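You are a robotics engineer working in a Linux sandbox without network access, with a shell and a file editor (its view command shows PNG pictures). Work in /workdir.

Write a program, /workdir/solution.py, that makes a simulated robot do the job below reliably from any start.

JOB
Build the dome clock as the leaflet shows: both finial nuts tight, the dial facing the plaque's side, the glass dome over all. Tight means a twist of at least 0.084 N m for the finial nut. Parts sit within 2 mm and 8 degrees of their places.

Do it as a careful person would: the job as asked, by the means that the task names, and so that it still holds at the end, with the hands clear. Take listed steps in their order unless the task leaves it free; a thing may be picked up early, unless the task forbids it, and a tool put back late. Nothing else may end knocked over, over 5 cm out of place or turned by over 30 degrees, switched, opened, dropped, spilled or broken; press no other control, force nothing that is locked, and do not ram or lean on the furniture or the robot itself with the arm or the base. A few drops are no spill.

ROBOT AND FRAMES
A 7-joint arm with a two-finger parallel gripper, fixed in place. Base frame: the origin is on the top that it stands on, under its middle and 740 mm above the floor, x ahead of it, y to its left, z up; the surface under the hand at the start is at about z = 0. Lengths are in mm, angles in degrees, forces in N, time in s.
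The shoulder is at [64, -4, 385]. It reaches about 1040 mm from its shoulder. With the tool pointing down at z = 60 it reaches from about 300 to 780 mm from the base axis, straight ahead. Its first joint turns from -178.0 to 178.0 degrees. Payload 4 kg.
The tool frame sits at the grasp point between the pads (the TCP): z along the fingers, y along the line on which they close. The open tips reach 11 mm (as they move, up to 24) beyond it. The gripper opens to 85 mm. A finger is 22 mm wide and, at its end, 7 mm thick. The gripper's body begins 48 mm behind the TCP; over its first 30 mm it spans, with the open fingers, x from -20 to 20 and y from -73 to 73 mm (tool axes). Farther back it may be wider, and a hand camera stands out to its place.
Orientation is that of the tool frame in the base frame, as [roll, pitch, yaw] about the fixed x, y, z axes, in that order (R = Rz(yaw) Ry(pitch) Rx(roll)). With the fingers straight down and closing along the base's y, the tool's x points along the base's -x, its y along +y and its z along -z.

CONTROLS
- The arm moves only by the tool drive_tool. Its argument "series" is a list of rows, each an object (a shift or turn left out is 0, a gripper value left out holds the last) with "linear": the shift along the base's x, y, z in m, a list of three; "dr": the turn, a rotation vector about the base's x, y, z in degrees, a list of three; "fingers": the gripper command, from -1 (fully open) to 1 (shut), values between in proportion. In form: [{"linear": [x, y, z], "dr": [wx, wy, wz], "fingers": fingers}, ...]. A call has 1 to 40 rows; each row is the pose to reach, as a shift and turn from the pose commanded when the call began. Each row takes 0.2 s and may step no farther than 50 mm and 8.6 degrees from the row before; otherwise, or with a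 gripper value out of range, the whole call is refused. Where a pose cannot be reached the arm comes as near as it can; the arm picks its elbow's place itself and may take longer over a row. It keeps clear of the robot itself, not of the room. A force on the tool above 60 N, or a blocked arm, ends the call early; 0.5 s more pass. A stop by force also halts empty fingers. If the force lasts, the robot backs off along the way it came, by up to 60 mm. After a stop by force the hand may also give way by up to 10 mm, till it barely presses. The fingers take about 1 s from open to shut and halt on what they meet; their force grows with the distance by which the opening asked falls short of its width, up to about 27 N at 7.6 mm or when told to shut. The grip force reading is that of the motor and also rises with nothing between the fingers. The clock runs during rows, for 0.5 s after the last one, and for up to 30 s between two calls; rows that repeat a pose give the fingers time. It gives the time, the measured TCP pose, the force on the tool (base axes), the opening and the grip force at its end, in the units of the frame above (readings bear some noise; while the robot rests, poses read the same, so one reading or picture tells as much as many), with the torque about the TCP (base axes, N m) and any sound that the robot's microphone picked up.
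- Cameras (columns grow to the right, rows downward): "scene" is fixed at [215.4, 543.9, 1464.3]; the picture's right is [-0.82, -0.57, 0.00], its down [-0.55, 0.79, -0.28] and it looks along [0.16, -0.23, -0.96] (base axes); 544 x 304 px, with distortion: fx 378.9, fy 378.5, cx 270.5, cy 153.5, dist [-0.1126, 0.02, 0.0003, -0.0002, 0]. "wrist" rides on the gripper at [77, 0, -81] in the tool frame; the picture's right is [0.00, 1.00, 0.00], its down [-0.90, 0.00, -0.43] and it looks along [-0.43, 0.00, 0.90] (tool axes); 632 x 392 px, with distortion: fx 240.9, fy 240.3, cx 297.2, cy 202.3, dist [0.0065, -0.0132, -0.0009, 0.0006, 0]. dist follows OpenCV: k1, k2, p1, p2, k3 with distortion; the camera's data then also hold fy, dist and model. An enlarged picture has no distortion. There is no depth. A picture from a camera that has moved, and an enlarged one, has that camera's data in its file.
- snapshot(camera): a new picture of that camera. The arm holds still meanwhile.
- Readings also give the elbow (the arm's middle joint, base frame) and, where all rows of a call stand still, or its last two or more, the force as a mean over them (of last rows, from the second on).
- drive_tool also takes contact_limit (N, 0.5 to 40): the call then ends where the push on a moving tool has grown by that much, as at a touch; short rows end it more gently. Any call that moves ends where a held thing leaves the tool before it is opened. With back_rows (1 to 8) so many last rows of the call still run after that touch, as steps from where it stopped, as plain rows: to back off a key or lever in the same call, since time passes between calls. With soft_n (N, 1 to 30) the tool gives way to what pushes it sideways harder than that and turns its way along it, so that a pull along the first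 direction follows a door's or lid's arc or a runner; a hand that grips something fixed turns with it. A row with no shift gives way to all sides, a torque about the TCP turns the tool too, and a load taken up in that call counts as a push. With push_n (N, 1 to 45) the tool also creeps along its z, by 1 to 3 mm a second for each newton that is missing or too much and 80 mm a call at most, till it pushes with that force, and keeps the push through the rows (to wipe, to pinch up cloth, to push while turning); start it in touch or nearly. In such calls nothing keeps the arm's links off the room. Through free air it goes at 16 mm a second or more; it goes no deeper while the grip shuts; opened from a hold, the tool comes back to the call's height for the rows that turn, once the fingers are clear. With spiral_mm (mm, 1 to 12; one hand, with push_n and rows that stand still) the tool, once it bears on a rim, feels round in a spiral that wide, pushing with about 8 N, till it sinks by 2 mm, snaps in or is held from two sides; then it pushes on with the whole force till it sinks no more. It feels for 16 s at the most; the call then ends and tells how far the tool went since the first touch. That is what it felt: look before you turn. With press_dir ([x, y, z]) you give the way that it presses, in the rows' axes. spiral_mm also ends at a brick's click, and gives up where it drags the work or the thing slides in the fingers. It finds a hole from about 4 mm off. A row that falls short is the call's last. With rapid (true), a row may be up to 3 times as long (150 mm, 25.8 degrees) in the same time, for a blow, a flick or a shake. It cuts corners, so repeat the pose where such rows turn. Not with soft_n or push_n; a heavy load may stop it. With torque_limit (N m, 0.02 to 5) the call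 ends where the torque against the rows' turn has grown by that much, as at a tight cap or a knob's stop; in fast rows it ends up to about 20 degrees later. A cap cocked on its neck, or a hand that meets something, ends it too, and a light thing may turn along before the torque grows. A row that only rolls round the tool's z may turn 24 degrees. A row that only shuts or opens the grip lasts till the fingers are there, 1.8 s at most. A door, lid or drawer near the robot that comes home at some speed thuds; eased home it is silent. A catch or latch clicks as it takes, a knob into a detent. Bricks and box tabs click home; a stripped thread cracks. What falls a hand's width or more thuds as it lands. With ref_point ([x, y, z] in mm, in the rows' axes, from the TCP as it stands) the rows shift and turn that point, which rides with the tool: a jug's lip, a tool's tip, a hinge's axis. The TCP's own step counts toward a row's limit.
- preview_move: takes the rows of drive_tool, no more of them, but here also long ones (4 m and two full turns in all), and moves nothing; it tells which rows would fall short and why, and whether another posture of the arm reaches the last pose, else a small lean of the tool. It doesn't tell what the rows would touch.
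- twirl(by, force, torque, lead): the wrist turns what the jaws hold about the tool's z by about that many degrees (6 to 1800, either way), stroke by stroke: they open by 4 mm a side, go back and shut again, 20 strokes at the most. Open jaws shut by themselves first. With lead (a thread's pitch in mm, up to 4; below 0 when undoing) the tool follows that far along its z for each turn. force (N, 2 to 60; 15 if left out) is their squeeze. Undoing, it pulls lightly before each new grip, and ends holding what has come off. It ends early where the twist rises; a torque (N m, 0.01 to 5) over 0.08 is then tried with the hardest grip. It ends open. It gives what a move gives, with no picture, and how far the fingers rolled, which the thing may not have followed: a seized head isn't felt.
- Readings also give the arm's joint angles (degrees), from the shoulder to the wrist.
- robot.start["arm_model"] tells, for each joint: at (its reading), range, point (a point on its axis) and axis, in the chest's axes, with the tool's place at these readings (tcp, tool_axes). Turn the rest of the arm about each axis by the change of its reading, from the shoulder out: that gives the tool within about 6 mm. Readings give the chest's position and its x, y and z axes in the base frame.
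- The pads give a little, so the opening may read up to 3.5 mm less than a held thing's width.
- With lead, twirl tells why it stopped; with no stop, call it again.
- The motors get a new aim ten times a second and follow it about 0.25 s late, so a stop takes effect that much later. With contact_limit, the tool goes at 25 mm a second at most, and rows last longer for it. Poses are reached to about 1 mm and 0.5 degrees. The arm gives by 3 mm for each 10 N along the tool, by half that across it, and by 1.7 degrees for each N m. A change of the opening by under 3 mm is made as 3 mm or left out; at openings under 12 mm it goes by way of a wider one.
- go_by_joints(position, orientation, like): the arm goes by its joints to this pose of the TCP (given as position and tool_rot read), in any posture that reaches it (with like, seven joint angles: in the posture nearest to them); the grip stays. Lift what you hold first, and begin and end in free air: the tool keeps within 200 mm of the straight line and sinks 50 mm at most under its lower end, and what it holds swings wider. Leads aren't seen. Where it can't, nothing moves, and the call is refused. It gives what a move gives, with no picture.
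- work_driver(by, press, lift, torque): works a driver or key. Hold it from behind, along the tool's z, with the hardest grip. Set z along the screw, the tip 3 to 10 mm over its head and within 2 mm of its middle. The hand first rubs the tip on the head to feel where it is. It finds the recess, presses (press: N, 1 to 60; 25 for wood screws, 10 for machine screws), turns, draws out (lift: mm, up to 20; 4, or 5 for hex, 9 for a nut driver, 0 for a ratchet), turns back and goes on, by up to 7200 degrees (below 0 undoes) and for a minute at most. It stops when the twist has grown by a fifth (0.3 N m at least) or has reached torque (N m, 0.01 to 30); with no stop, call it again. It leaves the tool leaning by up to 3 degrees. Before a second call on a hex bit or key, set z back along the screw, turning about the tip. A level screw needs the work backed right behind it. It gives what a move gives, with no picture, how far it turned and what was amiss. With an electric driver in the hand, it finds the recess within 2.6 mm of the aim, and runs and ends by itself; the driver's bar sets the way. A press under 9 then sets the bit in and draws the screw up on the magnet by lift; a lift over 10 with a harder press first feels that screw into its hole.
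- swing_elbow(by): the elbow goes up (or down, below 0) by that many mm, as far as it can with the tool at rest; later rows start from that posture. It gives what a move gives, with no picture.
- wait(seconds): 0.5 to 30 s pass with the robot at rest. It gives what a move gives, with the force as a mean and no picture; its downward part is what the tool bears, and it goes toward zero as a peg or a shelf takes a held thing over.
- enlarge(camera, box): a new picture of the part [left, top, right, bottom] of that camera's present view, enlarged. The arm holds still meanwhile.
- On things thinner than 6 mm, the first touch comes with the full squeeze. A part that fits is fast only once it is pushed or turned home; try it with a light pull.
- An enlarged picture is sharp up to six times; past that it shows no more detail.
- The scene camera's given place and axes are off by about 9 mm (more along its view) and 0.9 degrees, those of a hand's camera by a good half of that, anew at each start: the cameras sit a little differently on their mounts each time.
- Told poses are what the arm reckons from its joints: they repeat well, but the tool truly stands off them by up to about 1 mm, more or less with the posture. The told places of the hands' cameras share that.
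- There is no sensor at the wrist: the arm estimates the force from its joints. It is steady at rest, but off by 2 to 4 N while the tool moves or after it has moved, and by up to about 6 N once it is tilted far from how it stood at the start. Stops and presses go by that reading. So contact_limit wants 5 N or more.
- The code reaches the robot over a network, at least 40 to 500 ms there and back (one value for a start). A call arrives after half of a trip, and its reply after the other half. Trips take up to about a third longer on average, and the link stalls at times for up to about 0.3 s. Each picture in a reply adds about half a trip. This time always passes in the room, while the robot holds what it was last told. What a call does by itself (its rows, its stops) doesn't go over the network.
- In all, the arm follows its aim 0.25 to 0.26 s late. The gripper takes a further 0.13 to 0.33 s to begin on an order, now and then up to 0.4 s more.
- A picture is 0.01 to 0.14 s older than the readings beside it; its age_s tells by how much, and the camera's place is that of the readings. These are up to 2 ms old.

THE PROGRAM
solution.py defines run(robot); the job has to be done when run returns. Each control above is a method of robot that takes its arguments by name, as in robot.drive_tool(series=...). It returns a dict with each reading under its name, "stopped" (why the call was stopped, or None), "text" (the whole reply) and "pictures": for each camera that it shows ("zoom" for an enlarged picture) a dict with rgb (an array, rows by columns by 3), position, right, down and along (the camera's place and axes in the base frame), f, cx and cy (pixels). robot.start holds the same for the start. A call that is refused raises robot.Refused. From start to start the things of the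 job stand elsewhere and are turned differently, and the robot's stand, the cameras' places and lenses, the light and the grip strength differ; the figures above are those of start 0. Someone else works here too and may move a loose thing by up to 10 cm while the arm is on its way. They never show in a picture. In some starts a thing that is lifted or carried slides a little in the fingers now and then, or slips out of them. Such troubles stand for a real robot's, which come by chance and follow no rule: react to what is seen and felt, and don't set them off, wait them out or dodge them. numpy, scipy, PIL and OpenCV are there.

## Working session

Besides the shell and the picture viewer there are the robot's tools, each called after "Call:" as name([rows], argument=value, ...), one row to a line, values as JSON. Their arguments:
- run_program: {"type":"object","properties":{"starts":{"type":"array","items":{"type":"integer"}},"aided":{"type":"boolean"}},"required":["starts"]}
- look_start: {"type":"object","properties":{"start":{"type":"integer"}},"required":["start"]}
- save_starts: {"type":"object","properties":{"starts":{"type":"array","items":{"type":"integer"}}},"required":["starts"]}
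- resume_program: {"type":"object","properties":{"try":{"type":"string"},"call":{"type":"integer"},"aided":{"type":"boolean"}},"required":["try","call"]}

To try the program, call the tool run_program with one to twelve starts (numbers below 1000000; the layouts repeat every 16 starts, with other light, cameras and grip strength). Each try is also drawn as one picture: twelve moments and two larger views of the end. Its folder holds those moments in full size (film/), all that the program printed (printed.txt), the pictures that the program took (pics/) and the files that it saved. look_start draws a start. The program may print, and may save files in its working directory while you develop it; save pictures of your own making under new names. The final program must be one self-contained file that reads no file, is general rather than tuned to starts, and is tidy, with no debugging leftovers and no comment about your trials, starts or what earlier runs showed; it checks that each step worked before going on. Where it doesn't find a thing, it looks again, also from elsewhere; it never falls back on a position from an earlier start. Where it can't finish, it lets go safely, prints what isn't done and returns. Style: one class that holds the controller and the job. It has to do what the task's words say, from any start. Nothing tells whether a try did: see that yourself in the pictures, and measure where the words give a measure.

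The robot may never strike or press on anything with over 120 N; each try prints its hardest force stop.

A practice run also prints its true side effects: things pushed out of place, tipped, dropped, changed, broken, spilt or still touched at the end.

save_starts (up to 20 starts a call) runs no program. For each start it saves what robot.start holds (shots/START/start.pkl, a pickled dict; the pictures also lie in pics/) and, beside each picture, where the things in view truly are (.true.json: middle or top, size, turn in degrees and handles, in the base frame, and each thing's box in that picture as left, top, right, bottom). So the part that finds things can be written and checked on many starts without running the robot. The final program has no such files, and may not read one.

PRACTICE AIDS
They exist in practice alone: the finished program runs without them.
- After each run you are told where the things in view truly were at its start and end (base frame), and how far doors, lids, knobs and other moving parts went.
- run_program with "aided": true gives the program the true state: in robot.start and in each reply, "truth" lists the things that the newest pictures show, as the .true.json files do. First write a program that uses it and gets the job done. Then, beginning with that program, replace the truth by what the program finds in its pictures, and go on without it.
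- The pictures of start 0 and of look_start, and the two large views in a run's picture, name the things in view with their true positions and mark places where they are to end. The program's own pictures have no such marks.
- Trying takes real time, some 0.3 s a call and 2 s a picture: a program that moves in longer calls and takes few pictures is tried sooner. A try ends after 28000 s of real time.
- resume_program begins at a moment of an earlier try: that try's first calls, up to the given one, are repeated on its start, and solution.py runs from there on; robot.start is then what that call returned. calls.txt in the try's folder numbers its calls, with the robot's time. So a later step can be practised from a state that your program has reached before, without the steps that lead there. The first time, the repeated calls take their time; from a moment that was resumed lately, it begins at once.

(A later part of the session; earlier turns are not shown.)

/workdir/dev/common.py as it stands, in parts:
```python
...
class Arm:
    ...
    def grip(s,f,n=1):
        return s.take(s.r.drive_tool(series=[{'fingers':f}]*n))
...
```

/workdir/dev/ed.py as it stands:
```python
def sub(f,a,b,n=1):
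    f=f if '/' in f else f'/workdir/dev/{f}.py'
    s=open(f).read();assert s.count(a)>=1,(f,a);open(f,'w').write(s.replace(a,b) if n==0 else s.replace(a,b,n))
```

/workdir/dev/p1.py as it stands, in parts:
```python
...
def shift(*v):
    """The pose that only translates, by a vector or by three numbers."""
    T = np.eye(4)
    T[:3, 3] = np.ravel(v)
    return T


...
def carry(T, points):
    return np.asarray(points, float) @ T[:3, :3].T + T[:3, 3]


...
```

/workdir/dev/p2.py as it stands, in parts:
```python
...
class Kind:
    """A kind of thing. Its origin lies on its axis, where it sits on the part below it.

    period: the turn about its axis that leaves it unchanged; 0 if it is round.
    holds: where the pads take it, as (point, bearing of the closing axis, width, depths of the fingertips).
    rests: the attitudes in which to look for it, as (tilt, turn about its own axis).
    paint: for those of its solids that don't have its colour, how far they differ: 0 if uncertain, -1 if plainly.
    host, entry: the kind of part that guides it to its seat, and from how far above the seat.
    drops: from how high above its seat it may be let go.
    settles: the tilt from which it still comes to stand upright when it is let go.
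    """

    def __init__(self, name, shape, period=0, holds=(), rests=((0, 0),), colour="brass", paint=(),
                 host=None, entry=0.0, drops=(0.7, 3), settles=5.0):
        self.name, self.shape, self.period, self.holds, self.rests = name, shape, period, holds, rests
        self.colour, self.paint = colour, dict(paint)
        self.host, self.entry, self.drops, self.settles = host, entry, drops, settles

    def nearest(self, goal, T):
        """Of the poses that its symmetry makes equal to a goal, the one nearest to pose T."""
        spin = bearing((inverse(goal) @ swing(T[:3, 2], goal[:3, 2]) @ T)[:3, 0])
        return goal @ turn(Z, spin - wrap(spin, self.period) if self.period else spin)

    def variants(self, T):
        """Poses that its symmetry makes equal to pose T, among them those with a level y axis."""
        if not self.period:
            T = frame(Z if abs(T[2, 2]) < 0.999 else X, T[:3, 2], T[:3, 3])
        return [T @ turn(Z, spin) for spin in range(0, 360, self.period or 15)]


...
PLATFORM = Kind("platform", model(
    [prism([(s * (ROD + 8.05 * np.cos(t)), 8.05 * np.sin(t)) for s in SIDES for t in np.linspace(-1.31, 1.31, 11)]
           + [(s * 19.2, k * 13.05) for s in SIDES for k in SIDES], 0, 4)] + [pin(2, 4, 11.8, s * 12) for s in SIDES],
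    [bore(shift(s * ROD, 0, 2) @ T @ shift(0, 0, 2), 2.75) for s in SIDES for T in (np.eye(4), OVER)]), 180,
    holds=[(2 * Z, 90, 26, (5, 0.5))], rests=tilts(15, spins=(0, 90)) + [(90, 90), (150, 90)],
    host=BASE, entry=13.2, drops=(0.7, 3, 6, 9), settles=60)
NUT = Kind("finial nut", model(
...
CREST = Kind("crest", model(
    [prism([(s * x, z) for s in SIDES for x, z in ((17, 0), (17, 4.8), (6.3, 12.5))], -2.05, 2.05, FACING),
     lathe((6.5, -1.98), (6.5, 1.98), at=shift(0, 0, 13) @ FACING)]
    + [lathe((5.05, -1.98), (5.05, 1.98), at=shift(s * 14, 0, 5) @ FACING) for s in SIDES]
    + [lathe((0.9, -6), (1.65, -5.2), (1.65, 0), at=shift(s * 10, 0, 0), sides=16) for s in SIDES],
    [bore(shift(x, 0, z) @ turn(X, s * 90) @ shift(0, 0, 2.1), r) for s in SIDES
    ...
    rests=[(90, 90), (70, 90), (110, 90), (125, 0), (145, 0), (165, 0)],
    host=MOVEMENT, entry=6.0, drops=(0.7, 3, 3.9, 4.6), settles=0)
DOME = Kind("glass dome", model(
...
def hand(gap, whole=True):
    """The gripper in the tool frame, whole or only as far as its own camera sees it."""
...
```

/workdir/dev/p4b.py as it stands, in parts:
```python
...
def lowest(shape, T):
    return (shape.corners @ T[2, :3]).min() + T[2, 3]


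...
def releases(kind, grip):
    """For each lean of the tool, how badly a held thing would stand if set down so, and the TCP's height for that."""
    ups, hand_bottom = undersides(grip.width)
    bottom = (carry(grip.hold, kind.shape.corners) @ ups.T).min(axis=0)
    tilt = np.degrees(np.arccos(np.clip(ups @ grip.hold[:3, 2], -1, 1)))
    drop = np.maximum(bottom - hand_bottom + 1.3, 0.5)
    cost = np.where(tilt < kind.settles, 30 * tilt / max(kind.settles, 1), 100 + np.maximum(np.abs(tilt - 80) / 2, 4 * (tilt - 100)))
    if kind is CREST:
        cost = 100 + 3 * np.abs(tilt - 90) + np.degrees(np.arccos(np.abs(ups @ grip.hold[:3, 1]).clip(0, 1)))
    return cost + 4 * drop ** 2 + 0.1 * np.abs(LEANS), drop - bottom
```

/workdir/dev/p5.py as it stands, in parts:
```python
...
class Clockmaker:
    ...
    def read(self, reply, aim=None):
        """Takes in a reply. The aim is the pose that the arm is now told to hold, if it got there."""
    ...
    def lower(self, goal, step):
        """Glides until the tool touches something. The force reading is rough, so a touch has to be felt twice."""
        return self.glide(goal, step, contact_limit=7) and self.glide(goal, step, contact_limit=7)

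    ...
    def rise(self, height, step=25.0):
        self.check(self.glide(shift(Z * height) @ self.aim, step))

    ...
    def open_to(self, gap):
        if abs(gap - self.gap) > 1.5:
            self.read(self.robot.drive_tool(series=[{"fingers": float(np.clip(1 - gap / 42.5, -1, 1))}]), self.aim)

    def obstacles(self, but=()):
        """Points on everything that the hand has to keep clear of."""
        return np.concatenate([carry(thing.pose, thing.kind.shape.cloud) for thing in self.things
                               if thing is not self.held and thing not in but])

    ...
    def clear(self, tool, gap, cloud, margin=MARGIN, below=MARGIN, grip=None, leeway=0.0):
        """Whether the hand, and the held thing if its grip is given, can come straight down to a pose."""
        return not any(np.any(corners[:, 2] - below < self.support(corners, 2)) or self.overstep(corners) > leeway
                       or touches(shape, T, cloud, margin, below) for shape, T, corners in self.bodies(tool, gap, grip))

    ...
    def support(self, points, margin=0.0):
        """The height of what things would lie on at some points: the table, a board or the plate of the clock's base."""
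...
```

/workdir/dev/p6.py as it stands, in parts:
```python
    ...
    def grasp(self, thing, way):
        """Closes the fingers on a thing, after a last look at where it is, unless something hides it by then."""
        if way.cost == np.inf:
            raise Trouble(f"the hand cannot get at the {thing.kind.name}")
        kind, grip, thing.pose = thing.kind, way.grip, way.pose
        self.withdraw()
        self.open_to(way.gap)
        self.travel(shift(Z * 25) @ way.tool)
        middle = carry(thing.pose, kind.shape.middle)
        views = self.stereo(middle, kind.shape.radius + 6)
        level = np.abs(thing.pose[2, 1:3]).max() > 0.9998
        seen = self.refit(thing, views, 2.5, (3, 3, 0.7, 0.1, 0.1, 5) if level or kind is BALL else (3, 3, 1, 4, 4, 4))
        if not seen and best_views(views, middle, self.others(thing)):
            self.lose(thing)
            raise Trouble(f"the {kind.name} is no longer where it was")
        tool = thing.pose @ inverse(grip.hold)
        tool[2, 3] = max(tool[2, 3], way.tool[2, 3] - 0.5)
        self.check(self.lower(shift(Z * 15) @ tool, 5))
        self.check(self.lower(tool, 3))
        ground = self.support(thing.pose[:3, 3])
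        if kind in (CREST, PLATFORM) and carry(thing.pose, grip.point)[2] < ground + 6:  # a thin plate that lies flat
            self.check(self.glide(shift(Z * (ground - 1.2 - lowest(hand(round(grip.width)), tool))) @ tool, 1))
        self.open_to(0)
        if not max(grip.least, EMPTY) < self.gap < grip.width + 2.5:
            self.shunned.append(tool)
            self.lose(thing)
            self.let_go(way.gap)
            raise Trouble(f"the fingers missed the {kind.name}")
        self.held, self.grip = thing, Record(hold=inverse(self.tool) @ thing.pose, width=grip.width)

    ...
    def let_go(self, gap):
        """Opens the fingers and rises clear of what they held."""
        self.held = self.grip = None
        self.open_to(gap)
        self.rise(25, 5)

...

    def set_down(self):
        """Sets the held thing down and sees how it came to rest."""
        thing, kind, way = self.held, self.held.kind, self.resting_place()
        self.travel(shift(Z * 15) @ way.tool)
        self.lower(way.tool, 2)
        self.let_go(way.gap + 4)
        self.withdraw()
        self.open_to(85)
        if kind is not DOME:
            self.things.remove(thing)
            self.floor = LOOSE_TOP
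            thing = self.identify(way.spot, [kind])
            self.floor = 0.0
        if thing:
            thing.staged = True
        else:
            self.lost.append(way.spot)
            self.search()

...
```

View /workdir/pics/t.png

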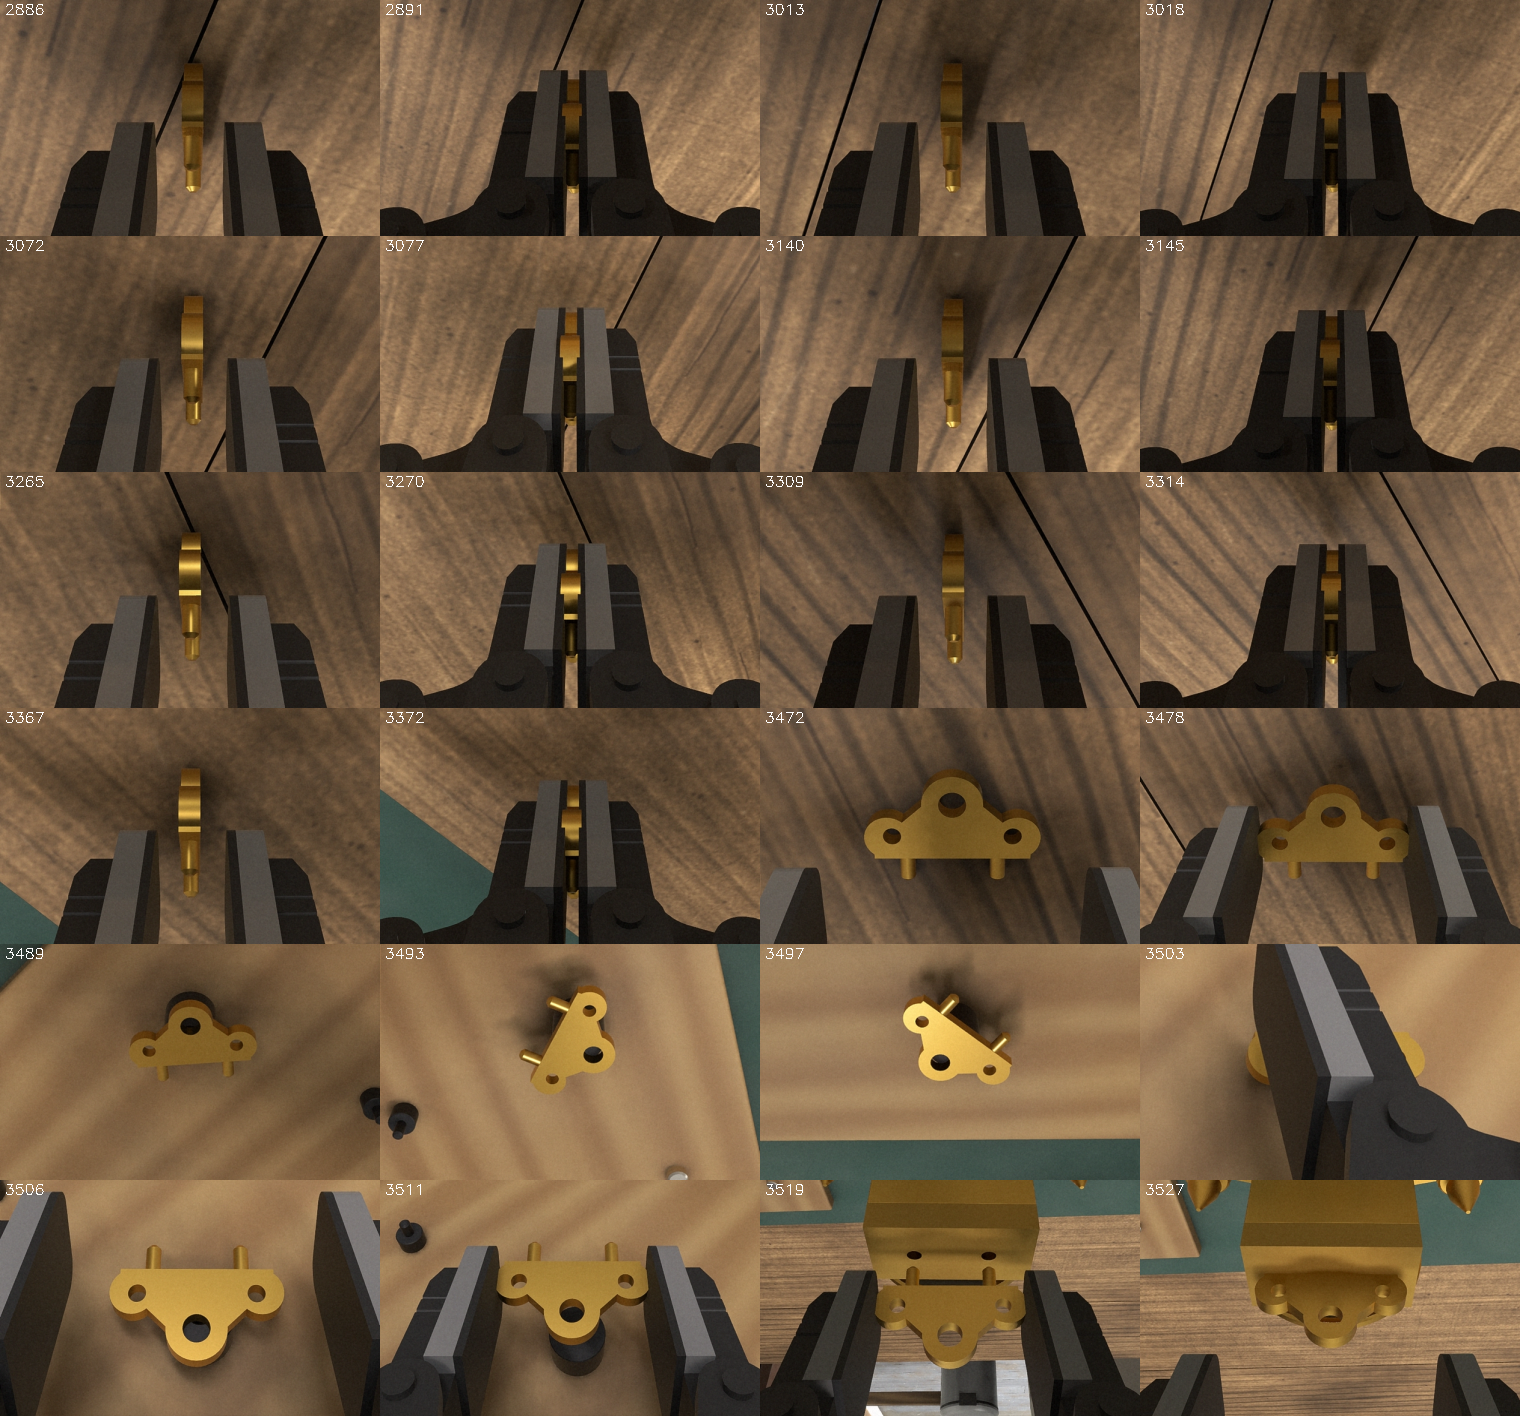

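```bash
cd /workdir && sed -n 1,330p dev/p5.py
```

```text
# ------------------------------------------------------------------------------------ the worker

SEEN, LIKELY, SURE = 0.22, 0.31, 0.35  # shares of the edges of a model that have to be confirmed
EMPTY = 1.0
MARGIN = 12.0
LOOSE_TOP, ALL_TOP = 84.0, 292.0
SIGHT = unit([-0.57, 0, 0.82])
TORQUES, STROKE, PITCH = [0.125] * 17 + [0.105] * 13, 150, 0.8
DOME_ENTRY = 6.1
SWEEP = 125
LEVEL = (30, 30, 0.05, 0.02, 0.02, 15)


class Thing:
    """Something on the table. Its seat is its pose on the clock's base, once it has been put there."""

    def __init__(self, kind, pose):
        self.kind, self.pose, self.seat = kind, pose, None
        self.staged = False


class Clockmaker:
    """Controls the arm and builds the clock."""

    def __init__(self, robot):
        self.robot = robot
        self.held = self.grip = None
        self.datum = np.zeros(3)  # where the arm reckons the origin on the table's top to be
        self.read(robot.start)
        self.lenses = robot.start["pictures"]
        self.lens = self.lenses["wrist"]
        self.mount = inverse(self.tool) @ camera_pose(self.lens)
        self.mounts = []
        self.correction = np.eye(4)
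        self.floor = 0.0
        self.shunned, self.balks = [], 0
        self.dice = np.random.default_rng(1)
        self.forget()

    def forget(self):
        """Starts with no knowledge of the work place."""
        self.mat, self.table, self.wall = np.eye(4), np.array([-np.inf, np.inf]), np.inf
        self.things, self.lost, self.bumped = [Thing(STAND, np.eye(4))], [], False

    # ------------------------------------------------------------------------------- moving

    def read(self, reply, aim=None):
        """Takes in a reply. The aim is the pose that the arm is now told to hold, if it got there."""
        self.tool = shift(reply["position"] - self.datum)
        self.tool[:3, :3] = Rotation.from_euler("xyz", reply["tool_rot"], degrees=True).as_matrix()
        thing, stopped = self.held, reply.get("stopped")
        closing = thing and "left the tool" in (stopped or "") and reply["finger_gap"] < self.gap - 5
        self.gap = reply["finger_gap"]
        self.joints = np.array(reply["joint angles"], float)
        if aim is not None and not stopped and np.linalg.norm(aim[:3, 3] - self.tool[:3, 3]) > 5:
            stopped = "it fell short"
        if stopped and aim is not None:
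            self.shunned.append(aim)
        self.aim = self.tool if stopped or aim is None else aim
        if thing and (stopped or self.gap > EMPTY):
            thing.pose = self.tool @ self.grip.hold
        if thing and (closing or self.gap <= EMPTY):
            self.held = self.grip = None
            self.lose(thing)
            raise Trouble(f"the {thing.kind.name} slipped out of the fingers")
        return stopped

    def glide(self, goal, step=25.0, **options):
        """Moves the tool along a straight line. Returns why it was stopped, if it was."""
        way, rotation = goal[:3, 3] - self.aim[:3, 3], twist(self.aim, goal)
        count = min(38, int(max(np.linalg.norm(way) / step, np.linalg.norm(rotation) / 6)) + 1)
        shares = np.minimum(np.arange(1, count + 3) / count, 1)
        rows = [{"linear": (way * s / 1000).tolist(), "dr": (rotation * s).tolist()} for s in shares]
        return self.read(self.robot.drive_tool(series=rows, **options), goal)

    def lower(self, goal, step):
        """Glides until the tool touches something. The force reading is rough, so a touch has to be felt twice."""
        return self.glide(goal, step, contact_limit=7) and self.glide(goal, step, contact_limit=7)

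    def misgivings(self, T):
        """A cost for a pose of the tool that is like those which it has failed to get to."""
        return 40 * sum(np.linalg.norm((T - U)[:2, 3]) < 30 and np.abs(T - U)[:3, :3].max() < 0.3 for U in self.shunned)

    def rise(self, height, step=25.0):
        self.check(self.glide(shift(Z * height) @ self.aim, step))

    def withdraw(self):
        """Rises until the fingers can open and shut freely."""
        cloud = self.obstacles()
        start = self.stand_off(self.aim, cloud)
        for height in range(0, 240, 15):
            if all(self.clear(shift(Z * height) @ start, gap, cloud, grip=self.grip, leeway=np.inf) for gap in (10, 50, 85)):
                break
        if start is not self.aim:
            self.glide(start)
        if height:
            self.glide(shift(Z * height) @ self.aim)

    def open_to(self, gap):
        if abs(gap - self.gap) > 1.5:
            self.read(self.robot.drive_tool(series=[{"fingers": float(np.clip(1 - gap / 42.5, -1, 1))}]), self.aim)

    def obstacles(self, but=()):
        """Points on everything that the hand has to keep clear of."""
        return np.concatenate([carry(thing.pose, thing.kind.shape.cloud) for thing in self.things
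                               if thing is not self.held and thing not in but])

    def over_table(self, points, margin):
        """Which points lie over the known part of the table, grown by a margin, and short of the wall behind it."""
        local = carry(inverse(self.mat), points)[..., :2]
        return np.all((local > self.table[0] - margin) & (local < self.table[1] + margin), axis=-1) & (local[..., 1] < self.wall)

    def bodies(self, tool, gap, grip):
        """The model, the pose and the corners of the hand, and of the held thing if its grip is given."""
        bodies = [(hand(round(gap)), tool)] + ([(self.held.kind.shape, tool @ grip.hold)] if grip else [])
        return [(shape, T, carry(T, shape.corners)) for shape, T in bodies]

    def overstep(self, corners):
        """How far some points stick out of the room that the hand may use."""
        local = carry(inverse(self.mat), corners)[:, :2]
        off_table = np.maximum(self.table[0] - local, local - self.table[1]).max() - 100
        near_arm = np.minimum(85 - np.linalg.norm((corners - SHOULDER)[:, :2], axis=1), corners[:, 2] - 90).max()
        return max(off_table, near_arm, local[:, 1].max() - self.wall, self.floor - corners[:, 2].min())

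    def clear(self, tool, gap, cloud, margin=MARGIN, below=MARGIN, grip=None, leeway=0.0):
        """Whether the hand, and the held thing if its grip is given, can come straight down to a pose."""
        return not any(np.any(corners[:, 2] - below < self.support(corners, 2)) or self.overstep(corners) > leeway
                       or touches(shape, T, cloud, margin, below) for shape, T, corners in self.bodies(tool, gap, grip))

    def stand_off(self, T, cloud):
        """Where to rise from a pose or to come down to it: at the pose itself or, close to the robot, farther out."""
        out = (T[:3, 3] - SHOULDER) * [1, 1, 0]
        for _ in range(int(190 - np.linalg.norm(out)) // 10 if T[2, 3] < 150 else 0):
            farther = shift(10 * unit(out) + 4 * Z) @ T
            if not self.clear(farther, self.gap, cloud, 1, 1, self.grip, np.inf):
                break
            T = farther
        return T

    def station(self, joints, tool):
        """A pose that the arm may pass on its way, with the joint angles there."""
        overstep = max(self.overstep(corners) for _, _, corners in self.bodies(tool, self.gap, self.grip))
        return Record(joints=joints, tool=tool, overstep=overstep)

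    def lifts(self, T, joints, cloud):
        """The clear stations straight above a pose, as high as the arm rises with ease."""
        stations, allowed = [], np.maximum(excess(joints) + 2, -3)
        for height in np.arange(0, max(520 - T[2, 3], 1), 25):
            above = shift(Z * height) @ T
            joints, previous = nudged(joints, above), joints
            strain = np.max(excess(joints) - allowed)
            awkward = strain > 0 or np.abs(joints - previous).max() > 25 or joints[5] * previous[5] < 25
            if strain > 8 or awkward and stations and stations[-1].overstep <= 0:
                break
            if self.clear(above, self.gap, cloud, grip=self.grip, leeway=np.inf):
                stations.append(self.station(joints, above))
        least = min((station.overstep for station in stations), default=0)
        return [station for station in stations if station.overstep <= max(least + 3, 0)]

    def passage(self, a, b, cloud, margin=MARGIN):
        """Whether the arm stays clear while its joints go straight from one station to another."""
        leeway = max(a.overstep, b.overstep, -5) + 5
        count = np.abs(b.joints - a.joints).max() / 3 + np.linalg.norm(b.tool[:3, 3] - a.tool[:3, 3]) / 12
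        for share in np.arange(1, count + 2) * 0.618034 % 1:
            elbow, wrist, tool = limbs(a.joints + share * (b.joints - a.joints))
            if not (self.clear(tool, self.gap, cloud, margin, margin, self.grip, leeway) and passes(elbow, wrist, cloud)):
                return False
        return True

    def direct(self, ups, downs, cloud):
        """The lowest pair of stations, one out of each of two lists, with a clear passage between them."""
        for level in sorted(station.tool[2, 3] for station in ups + downs):
            pair = [next((s for s in stations if s.tool[2, 3] >= level), stations[-1]) for stations in (ups, downs)]
            if self.passage(*pair, cloud):
                return pair

    def detour(self, ups, downs, cloud):
        """A clear way from one of some stations to one of some others, by stations picked at random."""
        def apart(a, b):
            return np.linalg.norm(a.joints - b.joints)

        vias = []
        for first, second, elbow, lean, last in self.dice.uniform([-120, -20, 45, -15, -160], [80, 45, 125, 50, 160], (250, 5)):
            joints = np.array([first, second, 0, elbow, 0, 180 - second - elbow - lean, last])
            tool = limbs(joints)[2]
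            if excess(joints).max() < 0 and self.clear(tool, self.gap, cloud, grip=self.grip):
                vias.append(self.station(joints, tool))
        trees = [[[station] for station in stations[::-3]] for stations in (ups, downs)]
        for via in sorted(vias, key=lambda via: apart(via, ups[-1]) + apart(via, downs[-1])):
            links = [next((way + [via] for way in sorted(tree, key=lambda way: apart(way[-1], via))[:4]
                           if self.passage(way[-1], via, cloud)), None) for tree in trees]
            if all(links):
                return links[0] + links[1][-2::-1]
            for tree, link in zip(trees, links):
                tree += [link] if link else []

    def follow(self, start, way, cloud):
        """Rises by way of a pose to the first of some stations and passes the others. Tells whether the arm complied."""
        for T in (start, way[0].tool):
            stopped = np.linalg.norm(T[:3, 3] - self.aim[:3, 3]) > 1.5 and self.glide(T)
            if stopped:
                self.check("force" in stopped and stopped)
                return False
        way = [self.station(nudged(self.joints, self.aim), self.aim)] + way[1:]
        if not self.passage(way[0], way[1], cloud, MARGIN - 4):
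            return False
        for joints in np.concatenate([legs(a.joints, b.joints) for a, b in zip(way, way[1:])]):
            tool = limbs(joints)[2]
            orientation = Rotation.from_matrix(tool[:3, :3]).as_euler("xyz", degrees=True)
            try:
                reply = self.robot.go_by_joints(position=(tool[:3, 3] + self.datum).tolist(),
                                                orientation=orientation.tolist(), like=joints.tolist())
            except self.robot.Refused:
                return False
            self.check(self.read(reply, tool))
        return True

    def work_free(self, cloud):
        """Glides a little towards the middle of the arm's reach, from where more ways are open to it."""
        def unease(T):
            return abs(np.linalg.norm((T[:3, 3] - SHOULDER)[:2]) - 450) + abs(T[2, 3] - 300) / 2 + 2 * angle(T[:3, 2], -Z)

        ends, leeway = [self.aim], max(self.station(self.joints, self.aim).overstep, 0)
        for step, spin in self.dice.normal(0, [[6], [1.2]], (60, 2, 3)):
            line = (placed(turn(k * spin) @ self.aim, self.aim[:3, 3] + k * step) for k in range(1, 11))
            ends += takewhile(lambda T: self.clear(T, self.gap, cloud, 5, 5, self.grip, leeway), line)
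        self.lower(min(ends, key=unease), 10)

    def travel(self, goal):
        """Goes up, across and down to a pose, clear of everything that is known."""
        cloud = self.obstacles()
        end = self.stand_off(goal, cloud)
        for setbacks in range(6):
            self.balks += 1
            if self.balks % 4 == 0:
                self.work_free(cloud)
            start, joints = self.stand_off(self.aim, cloud), posture(end, self.joints)[0]
            ups = self.lifts(start, self.joints, cloud)[:1 if setbacks % 2 else None]
            downs = [] if joints is None else self.lifts(end, joints, cloud)
            way = ups and downs and (setbacks < 2 and self.direct(ups, downs, cloud) or self.detour(ups, downs, cloud))
            if way and self.follow(start, way, cloud):
                self.balks = 0
                for T in [goal] if end is goal else [end, goal]:
                    self.check(self.glide(T))
                return
            if not way and not setbacks % 2:
                break
        self.shunned.append(goal)
        raise NoWay("there is no clear way for the arm")

    def reach(self, goal):
        """Travels to a pose if there is a clear way to it, and tells whether there was."""
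        try:
            self.travel(goal)
        except NoWay:
            return False
        return True

    def check(self, stopped):
        if stopped:
            self.bumped = True
            raise Trouble(f"a move was stopped: {stopped}")

    # ------------------------------------------------------------------------------ looking

    def picture(self, box=None, camera="wrist"):
        """An undistorted view of a box of a camera's picture, or of all of it."""
        height, width = self.lenses[camera]["rgb"].shape[:2]
        box = [0, 0, width, height] if box is None else [int(v) for v in box]
        shot = self.robot.enlarge(camera=camera, box=box)["pictures"]["zoom"]
        told = shift(-self.datum) @ camera_pose(shot)
        on_hand = camera == "wrist"
        if on_hand:
            self.mounts.append(inverse(self.tool) @ told)
            self.tool = told @ inverse(self.mount)
        return Record(rgb=np.asarray(shot["rgb"]), told=told, pose=told @ self.correction if on_hand else told,
                      f=shot["f"], centre=np.array([shot["cx"], shot["cy"]]),
                      blockers=[(hand(round(self.gap), False), self.tool, 0.8)] if on_hand else [])

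    def close_up(self, place, size):
        """An enlarged view of what lies within some distance of a place."""
        lens = Record(pose=self.tool @ self.mount @ self.correction, f=self.lens["f"],
                      centre=np.array([self.lens["cx"], self.lens["cy"]]))
        pixel, depth = project(lens, place)
        whole = np.array(self.lens["rgb"].shape[1::-1])
        half = whole * np.clip(size * lens.f / depth / whole[1], 1 / 12, 1 / 2)
        pixel = np.clip(pixel, half, whole - half)
        return self.picture(np.r_[pixel - half, pixel + half])

    def look(self, place, size, count, slant, distance, but=(), seen=()):
        """Enlarged views of a place from several sides, if possible at a slant from the vertical and at a distance."""
        cloud, others = self.obstacles(), self.others(*but)
        target = place + size / 3 * np.array([[0, 0, 0], X, -X, Y, -Y])
        options = []
        for towards, lean, farther in product(range(0, 360, 15), range(-40, 61, 10), (1, 1.25, 1.6)):
            T = pointing(towards, lean)
            sight = T[:3, :3] @ SIGHT
            T = placed(T, place - farther * distance * sight - T[:3, :3] @ self.mount[:3, 3])
            cost = abs(angle(sight, -Z) - slant) + 30 * (farther - 1) + 0.2 * max(lean, 0)
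            if cost < 60:
                joints, awkward = posture(T, self.joints)
                options += [(cost + 0.3 * awkward, T, sight, joints)] * (joints is not None)
        views, apart, failures = [], 1.6 * slant * np.sin(np.pi / max(count, 3)), 0
        while options and len(views) < count and failures < 8:
            sights = [place - view.pose[:3, 3] for view in [*seen, *views]]
            options.sort(key=lambda o: -o[0] - 0.03 * np.abs(o[3] - self.joints).sum() - self.misgivings(o[1])
                         - sum(max(0.0, apart - angle(o[2], sight)) for sight in sights))
            while options:
                _, T, _, _ = options.pop()
                eye = carry(T, self.mount[:3, 3])
                if (self.clear(T, self.gap, cloud, grip=self.grip)
                        and not any(hidden(target, eye, shape, at).sum() > 1 for shape, at, _ in others)):
                    if self.reach(T):
                        views.append(self.close_up(place, size))
                    else:
                        failures += 1
                    break
        return views

    def overlook(self, place, towards, height=340):
        """Takes the hand high over a place, or as near to that as it comes with ease. Tells whether it got there."""
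        out = (np.asarray(place) - SHOULDER) * [1, 1, 0]
        place = SHOULDER * [1, 1, 0] + unit(out) * np.clip(np.linalg.norm(out), 310, 620) + Z * height
        poses = [pointing(towards + extra, 0, place) for extra in (0, 15, -15, 30, -30)]
        poses.sort(key=lambda T: posture(T, self.joints)[1] + angle(T[:3, 0], heading(towards)) / 2)
        return any(self.reach(T) for T in poses)

    def survey(self):
```

```bash
cd /workdir && rm -rf dev_backup_v4 && mkdir dev_backup_v4 && cp dev/p*.py dev_backup_v4/ && cat dev/ed.py dev/mk.sh dev/prod.sh dev/lg && sed -n 330,600p dev/p5.py
```

```text
def sub(f,a,b,n=1):
    f=f if '/' in f else f'/workdir/dev/{f}.py'
    s=open(f).read();assert s.count(a)>=1,(f,a);open(f,'w').write(s.replace(a,b) if n==0 else s.replace(a,b,n))
#!/bin/bash
# usage: mk.sh [state.pkl] [extra.py]
cd /workdir; { cat dev/p1.py dev/p2.py dev/p3.py dev/p4.py dev/p4b.py dev/p5.py dev/p6.py dev/p7.py dev/patch.py; echo "RESUME='$1'"; [ -n "$2" ] && cat $2; } > solution.py; python3 -m py_compile solution.py
OMP_NUM_THREADS=1 python3 dev/smoke.py
#!/bin/bash
cd /workdir; python3 - <<'P'
import re
s='\n'.join(open(f'dev/{p}.py').read() for p in 'p1 p2 p3 p4 p4b p5 p6 p7'.split())+'\n\ndef run(robot):\n    Clockmaker(robot).build()\n'
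s=re.sub(r'\n{3,}(?=    )','\n\n',s)
s=re.sub(r'\n{2,}(?=# -----|def |class |@lru)',lambda m:'\n\n\n',s)
s=re.sub(r'(\n# -----.*)\n{3}',r'\1\n\n',s)
open('solution.py','w').write(s)
P
python3 -m py_compile solution.py; OMP_NUM_THREADS=1 python3 dev/smoke.py; wc -l solution.py
#!/bin/bash
# lg run from to [regex] [width]
awk -F'[][]' -v a=$2 -v b=$3 '$2>=a && $2<=b' /workdir/runs/$1*/log.txt | grep -v 'off aim\|TEXT' | grep -E "${4:-.}" | sed -e 's/, / /g; s/\.[0-9]\([] ]\)/\1/g; s/  */ /g; s/{.contact_limit.: /L/; s/; the commanded.*//; s/ t [0-9.]*//; s/pendulum //; s/stopped in row/row/; s/the force on the tool changed by as much as was asked/touch/' | cut -c1-${5:-150}
    def survey(self):
        """Pictures of the whole work place from above everything on it."""
        stations = [(x, -50 * s, 90 * s) for s in SIDES for x in (-260, 0, 260)] + [(-100, 0, 0), (100, 0, 180)]
        stations = [(carry(self.mat, [x, y, 0]), bearing(self.mat[:3, 0]) + towards) for x, y, towards in stations]
        stations.sort(key=lambda station: wrap(station[1] - bearing(station[0] - SHOULDER)))
        views, aside = [], self.dice.uniform(-25, 25, 3) * [1, 1, 0]
        self.floor = ALL_TOP
        for place, towards in stations:
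            if self.overlook(place + aside, towards):
                views += [self.picture(box) for box in self.tiles()]
        self.floor = 0.0
        return views

    def get_bearings(self):
        """Finds the work mat, surveys the table and calibrates the hand camera. Returns the views of the survey."""
        self.floor = ALL_TOP
        if self.aim[2, 3] < 270:
            self.glide(shift(Z * (300 - self.aim[2, 3])) @ self.aim)
        self.open_to(85)
        wide = [self.picture(camera="scene"), self.picture()]
        away = shift(SHOULDER) @ turn(Z, min(MAST - 15 - self.joints[0], 0)) @ shift(-SHOULDER)
        self.glide(shift(Z * (360 - self.aim[2, 3])) @ away @ self.aim)
        centre = find_mat(wide)[0][:3, 3]
        for extra in (120, 0, -120):
            self.overlook(centre, bearing(centre - SHOULDER) + extra, 360)
            wide.append(self.picture())
        self.mat, self.wood = find_mat(wide)
        views = wide[2:] + self.survey()
        mount = np.mean(self.mounts[:4] + self.mounts[4::4], axis=0)
        self.mount = frame(mount[:3, 0], mount[:3, 2], mount[:3, 3])
        self.correction, spots = calibrate(views)
        self.table = np.percentile((spots - self.mat[:2, 3]) @ self.mat[:2, :2], [0.3, 99.7], axis=0)
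        for view in views:
            view.pose = view.told @ self.correction
        self.sight_fingers(views[6::4])
        return views

    def sight_fingers(self, views):
        """Refines the hand camera's calibration by where some views show the wide open fingers."""
        camera = self.mount @ self.correction
        fits = [fit(TIPS, np.eye(4), [Record(rgb=view.rgb, f=view.f, centre=view.centre, pose=camera, blockers=[])],
                    (), (2, 1.2, 0.7, 0.35, 0.2), (3, 3, 3, 0.01, 0.01, 0.01), count=400) for view in views]
        offsets = [T[:3, 3] * [1, 0, 1] for T, share, _ in fits if share > 0.4]
        if len(offsets) > 2:
            self.correction = inverse(self.mount) @ shift(-np.median(offsets, axis=0)) @ camera

    def tiles(self):
        """The whole picture of the hand camera, and three boxes that show its clear part twice as large."""
        height, width = self.lens["rgb"].shape[:2]
        corners = [(0, 0.08 * height), (0.45 * width, 0.08 * height), (0.22 * width, 0.4 * height)]
        return [None] + [(x, y, x + width / 2, y + height / 2) for x, y in corners]

    # ------------------------------------------------------------------------ knowing the place

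    def others(self, *but):
        """The known things that may hide something, as models, poses and margins."""
        return [(thing.kind.shape, thing.pose, -0.5 if thing.kind in BOARDS else 1.0) for thing in self.things
                if thing is not self.held and thing not in but]

    def support(self, points, margin=0.0):
        """The height of what things would lie on at some points: the table, a board or the plate of the clock's base."""
        height = np.zeros(np.shape(points)[:-1])
        for thing in self.things:
            if thing.kind is BASE:
                height[np.linalg.norm((points - thing.pose[:3, 3])[..., :2], axis=-1) < 47 + margin] = PLATE_TOP
            if thing.kind in BOARDS:
                local = np.abs(carry(inverse(thing.pose), points)[..., :2])
                height[np.all(local < thing.kind.shape.hulls[0].high[:2] + margin, axis=-1)] = BOARD_TOP
        return height

    def the(self, kind):
        """The one thing of a kind."""
        for thing in self.things:
            if thing.kind is kind:
                return thing
        raise Trouble(f"the {kind.name} has not been found")

    def clock(self):
        """The base and the parts that are seated on it."""
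        return [thing for thing in self.things if thing.seat is not None]

    def fitted(self, kind):
        """Whether a part of a kind is seated on the clock."""
        return any(thing.kind is kind for thing in self.clock())

    def missing(self):
        """The kinds of the parts whose places aren't known, one for each part."""
        kinds = [BASE] + [kind for kind, _ in STEPS]
        for thing in self.things:
            if thing.kind in kinds:
                kinds.remove(thing.kind)
        return kinds

    def standing(self, kind, T, views, slack=LEVEL):
        """The pose of a thing that stands near pose T, with the share and the length of its edges that views confirm."""
        views = best_views(views, carry(T, kind.shape.middle), self.others())
        pose, share, length = fit(kind.shape, T, views, self.others(), (6, 3, 1.5, 0.8), slack, count=300)
        return Record(kind=kind, pose=pose, share=share, length=length)

    def find_boards(self, views):
        """Finds the two boards, and the parts that stand in their holders."""
        points = grid(-420, 421, -138, 139, 3.0, BOARD_TOP, self.mat)
        scores = consensus(views, "wood", self.wood, points, self.others())
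        for kind in BOARDS:
            a, b = kind.shape.hulls[0].high[:2]
            guesses = patches(scores, points, lambda x, y: np.maximum(abs(x) - a, abs(y) - b), 10, range(-90, 90, 4))
            boards = [self.standing(kind, T @ turn(Z, spin), views) for T in guesses for spin in (0, 180)]
            for board in boards:
                board.parts = [self.standing(part, board.pose @ at, views) for owner, part, at in HOLDERS if owner is kind]
            board = max(boards, key=lambda board: board.share + np.mean([part.share for part in board.parts]))
            self.things.append(Thing(kind, board.pose))
            for part in board.parts:
                self.admit(part, SEEN)
            scores[self.support(points) > 0] = -1

    def find_leaflet(self, views):
        points = grid(-520, 520, -480, 480, 3.0, 0, self.mat)
        scores = consensus(views, "paper", self.wood, points, self.others())
        guesses = patches(scores, points, lambda x, y: np.maximum(abs(x) - 212, np.where(y < 20, -y, 99)), 20,
                          range(-40, 41, 2))
        pose = max((self.standing(LEAFLET, T, views) for T in guesses), key=lambda found: found.share).pose
        self.things.append(Thing(LEAFLET, pose))
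        self.wall = carry(inverse(self.mat) @ pose, LEAFLET.shape.corners)[:, 1].max()
        self.table[1, 1] = self.wall - 40

    def find_dome(self, views):
        """Looks for the dome by its knob. It stands level, or askew with its rim on something low."""
        knob, points = DOME.holds[0][0], self.whole_table()
        scores = consensus(views, "brass", self.wood, points + knob, self.others())
        scores[~self.over_table(points, 40)] = -1
        options = []
        for T in patches(scores, points, lambda x, y: np.hypot(x, y) - 11, 10, [0]):
            options += [self.standing(DOME, shift(Z * height) @ T, views) for height in (0, BOARD_TOP)]
            for degrees in range(0, 360, 45):
                askew = shift(knob + 9 * Z) @ T @ turn(heading(degrees), 7) @ shift(-knob)
                found = self.standing(DOME, askew, views, (30, 30, 10, 5, 5, 0.1))
                options += [found] * int(angle(found.pose[:3, 2], Z) > 2)
        self.admit(max((found for found in options if found.length > 150), key=lambda found: found.share, default=None), SEEN)

    def find_dome_again(self):
        """Looks whether the dome has been moved, which a bump may mean."""
        self.bumped = False
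        dome, views = self.the(DOME), self.survey()
        self.things.remove(dome)
        self.find_dome(views)
        self.things += [dome] * (DOME in self.missing())

    def find_base(self, views, points):
        """Looks for the clock's base by its brass plate and its plaque."""
        points = points + Z * PLATE_TOP
        scores = consensus(views, "brass", self.wood, points, self.others())
        for T in patches(scores, points, lambda x, y: np.hypot(x, y) - 48, 12, [0]):
            middle = self.standing(BASE, T, views).pose[:3, 3]
            ring = np.array([[middle + 63 * heading(degrees) + 8 * Z for degrees in range(360)]])
            plaque = ndimage.uniform_filter1d(consensus(views, "brass", self.wood, ring)[0], 33, mode="wrap").argmax()
            found = self.standing(BASE, shift(middle) @ turn(Z, plaque + 90), views)
            if found.length > 150 and self.admit(found, SEEN):
                self.things[-1].seat = np.eye(4)
                return

    def find_level(self):
        """Measures heights from the clock's base, since the arm reckons them a little differently at each start."""
        base = self.the(BASE)
        self.floor = LOOSE_TOP
        views = self.look(carry(base.pose, 30 * Z), 75, 3, 35, 250, but=[base])
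        self.floor = 0.0
        if len(views) > 1 and self.refit(base, views, 2.5, (2, 2, 3, 0.15, 0.15, 2), SURE):
            error = Z * np.clip(base.pose[2, 3] - MAT_TOP, -3, 3)
            self.datum = self.datum + error
            self.tool, self.aim, base.pose = (shift(-error) @ T for T in (self.tool, self.aim, base.pose))

    def find_clock(self):
        """Finds the base again after it has been moved, with all that is on it."""
        base, clock = self.the(BASE), self.clock()
        self.floor = 50 + max(-lowest(thing.kind.shape, OVER @ thing.pose) for thing in clock)
        views = self.look(base.pose[:3, 3], 190, 4, 22, 450, but=self.things)
        self.floor = 0.0
        rest = [thing for thing in self.things if thing not in clock]
        self.things = list(rest)
        self.find_base(views, grid(-200, 200, -200, 200, 2.5, 0, base.pose))
        found, self.things = self.clock(), rest + clock
        if found:
            self.note(base, found[0].pose)

    def blobs(self, views, points, colour):
        """Where the views agree on a colour that no known thing explains, as middles and areas, largest first."""
        scores = consensus(views, colour, self.wood, points + (7 + self.support(points))[..., None] * Z, self.others())
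        scores[~self.over_table(points, 15)] = -1
        labels, count = ndimage.label(ndimage.gaussian_filter(scores, 0.8) > -0.3)
        cell = np.linalg.norm(points[0, 1] - points[0, 0]) ** 2
        found = [(points[labels == label].mean(axis=0), np.sum(labels == label) * cell) for label in range(1, count + 1)
                 if scores[labels == label].max() > 0]
        return sorted((blob for blob in found if blob[1] > 45), key=lambda blob: -blob[1])

    def admit(self, found, enough):
        """Notes a thing that has been recognised, if enough of its edges were seen, and returns it."""
        if found and found.share > enough:
            kind, pose = found.kind, found.pose
            middle = carry(pose, kind.shape.middle)
            if kind in (BALL, PLINTH, COLUMN) and pose[2, 2] < 0:
                pose = pose @ shift(2 * kind.shape.middle) @ OVER
            if kind is CREST and abs(pose[2, 1]) > 0.995:
                pose = shift(middle) @ swing(pose[:3, 1], Z * pose[2, 1]) @ shift(-middle) @ pose
            sunk = self.support(middle, -kind.shape.radius) - lowest(kind.shape, pose)
            self.things.append(Thing(kind, shift(Z * np.clip(sunk - 0.2, 0, 2)) @ pose))
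            return self.things[-1]

    def identify(self, spot, kinds):
        """Looks closely at a spot and notes which of some kinds of thing is there."""
        size, others = 8 + 1.3 * max(kind.shape.radius for kind in kinds), self.others()
        views = self.look(spot + (0.4 * size + self.support(spot)) * Z, size, 3, 40, 215)
        if len(views) > 1:
            guesses = [found for kind, height in product(kinds, {float(self.support(spot, 12 * s)) for s in SIDES})
                       for found in by_colour(kind, spot + Z * height, views, others, self.wood)]
            holders = [(kind, self.the(board).pose @ at) for board, kind, at in HOLDERS if kind in kinds]
            hints = [(kind, T) for kind, T in holders if np.linalg.norm(T[:3, 3] - spot) < 40]
            return self.admit(recognise(guesses, hints, views, others), LIKELY)

    def scan_clock(self):
        """Looks for a missing part on the flat tops of the clock, against which it shows only by its edges."""
        base = self.the(BASE)
        tops = [(thing.pose, hull.high) for thing in self.clock() if thing.kind in (BASE, PLATFORM, MOVEMENT)
                for hull in thing.kind.shape.hulls if min(hull.high[:2]) > 10]
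        spots = [carry(T, corner * [x / 2, y / 2, 1]) for T, corner in tops for x, y in product(SIDES, SIDES)]
        if self.fitted(CUP) and not self.fitted(CARRIER):
            spots.append(carry(self.the(CUP).pose, CUP.shape.hulls[1].high * Z))
        middle = np.mean(spots, axis=0) + 10 * Z
        views = self.look(middle, 50 + middle[2] / 2, 6, 35, 200 + middle[2], but=self.clock())
        if len(views) > 2:
            guesses = [found for kind in dict.fromkeys(self.missing()) if kind is not DOME for spot in spots
                       for found in by_edges(kind, spot, views, self.others(base))]
            self.admit(recognise(guesses, [], views, self.others()), SURE)

    def scan(self, views, points):
        """Looks for the missing parts wherever the views show something new, within a grid of points on the table."""
        if BASE in self.missing():
            self.find_base(views, points)
        if DOME in self.missing():
            self.find_dome(views)
        if {BASE, DOME} & set(self.missing()):
            return  # the hand has to stay high until the tall things are known
        empty = [np.full(3, np.inf)]
        self.floor = LOOSE_TOP
        for colour in ["brass"] * 3 + ["ivory"]:
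            if any(kind.colour == colour for kind in self.missing()):
                for spot, area in self.blobs(views, points, colour)[:20]:
                    kinds = [kind for kind in dict.fromkeys(self.missing()) if kind not in (BASE, DOME)
                             and kind.colour == colour and (kind is COLUMN or 0.33 * kind.shape.radius ** 2 < area)]
                    if kinds and cdist([spot], empty).min() > 5 and not self.identify(spot, kinds):
                        empty.append(spot)
        self.floor = 0.0

    def whole_table(self):
        return grid(-620, 620, -480, 480, 2.5, 0, self.mat)

    def take_stock(self):
        """Finds everything on the table, with further surveys if something is missing."""
        self.forget()
        views = self.get_bearings()
        self.find_leaflet(views)
        self.find_base(views, self.whole_table())
        self.find_boards(views)
        self.find_dome(views)
        if not {BASE, DOME} & set(self.missing()):
            self.find_level()
        self.scan(views, self.whole_table())
        for _ in range(2):
            if self.missing():
                self.scan(self.survey(), self.whole_table())
        if {BASE, DOME} & set(self.missing()):
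            raise Trouble("the base and the dome have not both been found")
```

```bash
cd /workdir && python3 - <<'E'
exec(open('dev/ed.py').read())
sub('p2','''    settles: the tilt from which it still comes to stand upright when it is let go.
''','''    settles: the tilt from which it still comes to stand upright when it is let go.
    face: if it is a plate, the direction that is to point up when it lies flat.
''')
sub('p2','''drops=(0.7, 3), settles=5.0):''','''drops=(0.7, 3), settles=5.0, face=0 * Z):''')
sub('p2','''        self.host, self.entry, self.drops, self.settles = host, entry, drops, settles
''','''        self.host, self.entry, self.drops, self.settles, self.face = host, entry, drops, settles, face
''')
sub('p2','''drops=(0.7, 3, 6, 9), settles=60)''','''drops=(0.7, 3, 6, 9), settles=60, face=Z)''')
sub('p2','''drops=(0.7, 3, 3.9, 4.6), settles=0)''','''drops=(0.7, 3, 3.9, 4.6), settles=0, face=Y)''')
sub('p4b','''        cost = 100 + 3 * np.abs(tilt - 90) + np.degrees(np.arccos(np.abs(ups @ grip.hold[:3, 1]).clip(0, 1)))''',
'''        cost = 100 + 4 * np.degrees(np.arccos(np.abs(ups @ grip.hold[:3, :3] @ kind.face).clip(0, 1)))''')
sub('p6','''        if kind in (CREST, PLATFORM) and carry(thing.pose, grip.point)[2] < ground + 6:  # a thin plate that lies flat''',
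'''        if kind.face.any() and carry(thing.pose, grip.point)[2] < ground + 6:  # a thin plate that lies flat''')
sub('p6','''    def set_down(self):
''','''    def tip_over(self, side, gap):
        """Lets go of a plate that is held by its faces, and pushes it off its edge towards one side."""
        self.held = self.grip = None
        self.open_to(gap)
        self.rise(self.support(self.aim[:3, 3]) + 10 - lowest(hand(round(gap)), self.aim), 5)
        pushed = self.aim @ shift(0, 25 * side, 0)
        if self.clear(pushed, gap, self.obstacles(), 3, 3):
            self.lower(pushed, 4)

    def set_down(self):
''')
sub('p6','''        self.lower(way.tool, 2)
        self.let_go(way.gap + 4)
''','''        self.lower(way.tool, 2)
        sideways = self.grip.hold[1, :3] @ kind.face
        if abs(sideways) > 0.7:
            self.things.remove(thing)
            self.tip_over(-np.sign(sideways), way.gap + 4)
        self.let_go(way.gap + 4)
''')
E
grep -n "def set_down" -A24 dev/p6.py; grep -n "def by_colour" -A40 dev/p4.py
```

```text
261:    def set_down(self):
262-        """Sets the held thing down and sees how it came to rest."""
263-        thing, kind, way = self.held, self.held.kind, self.resting_place()
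264-        self.travel(shift(Z * 15) @ way.tool)
265-        self.lower(way.tool, 2)
266-        sideways = self.grip.hold[1, :3] @ kind.face
267-        if abs(sideways) > 0.7:
268-            self.things.remove(thing)
269-            self.tip_over(-np.sign(sideways), way.gap + 4)
270-        self.let_go(way.gap + 4)
271-        self.withdraw()
272-        self.open_to(85)
273-        if kind is not DOME:
274-            self.things.remove(thing)
275-            self.floor = LOOSE_TOP
276-            thing = self.identify(way.spot, [kind])
277-            self.floor = 0.0
278-        if thing:
279-            thing.staged = True
280-        else:
281-            self.lost.append(way.spot)
282-            self.search()
283-
284-    def examine_ball(self, ball):
285-        """Looks all around a ball for its hole. One that shows no hole stands on it."""
196:def by_colour(kind, spot, views, others, wood):
197-    """Guesses at a kind of thing near a spot, scored by the area of its colour that they explain."""
198-    size, step, height = 96, kind.shape.radius / 22, spot[2] + 7
199-    points = grid(*np.array([-size, size - 1] * 2) * step / 2, step, 7, shift(spot))
200-    maps = scipy.fft.rfft2([np.multiply(*flatten(view, evidence(view, kind.colour, wood), points, open_sight(view, others)))
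201-                            for view in views])
202-    moves = np.stack(np.meshgrid(*[np.fft.fftfreq(size, 1 / size) * step] * 2), axis=-1)
203-    too_far = np.linalg.norm(moves, axis=-1) > 6 + 0.55 * kind.shape.radius
204-
205-    def match(T):
206-        stencils = np.zeros((len(views), size, size), np.float32)
207-        hulls = [(carry(T, hull.corners), kind.paint.get(i, 1)) for i, hull in enumerate(kind.shape.hulls)]
208-        for stencil, view in zip(stencils, views):
209-            eye = view.pose[:3, 3]
210-            for corners, paint in sorted(hulls, key=lambda hull: -np.linalg.norm(hull[0].mean(axis=0) - eye)):
211-                flat = eye + (corners - eye) * ((height - eye[2]) / (corners[:, 2:] - eye[2]))
212-                polygon = cv2.convexHull(((flat - points[0, 0])[:, :2] * 8 / step).astype(np.int32))
213-                cv2.fillConvexPoly(stencil, polygon, paint, shift=3)
214-        areas = scipy.fft.irfft2(np.sum(maps * scipy.fft.rfft2(stencils).conj(), axis=0)) * step ** 2 / len(views)
215-        best = np.unravel_index(np.where(too_far, -np.inf, areas).argmax(), areas.shape)
216-        return areas[best], shift(*moves[best], 0) @ T
217-
218-    return [found for found in guess(kind, spot, match) if found[0] > 30]
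219-
220-
221-def edge_field(view, mask):
222-    """How strongly and which way edges run near each pixel of a view, as a vector at twice the angle of their normal."""
223-    scale = view.f / view.pose[2, 3]
224-    image = channels(view, 0.25 * scale)
225-    slope = (np.gradient(image, axis=1) + 1j * np.gradient(image, axis=0)) * scale / (image[..., :1] + 25)
226-    field = mask * np.sum(slope ** 2, axis=-1) / (np.sum(np.abs(slope) ** 2, axis=-1) + 0.15 ** 2)
227-    return cv2.GaussianBlur(np.dstack([field.real, field.imag]).astype(np.float32), (0, 0), 0.7 * scale)
228-
229-
230-def by_edges(kind, spot, views, others):
231-    """Guesses at a kind of thing near a spot, scored by the length of the edges that they explain."""
232-    fields = [edge_field(view, open_sight(view, others)) for view in views]
233-    moves = grid(-33, 34, -33, 34, 1.5).reshape(-1, 1, 3)
234-
235-    def match(T):
236-        lengths = np.zeros(len(moves))
```

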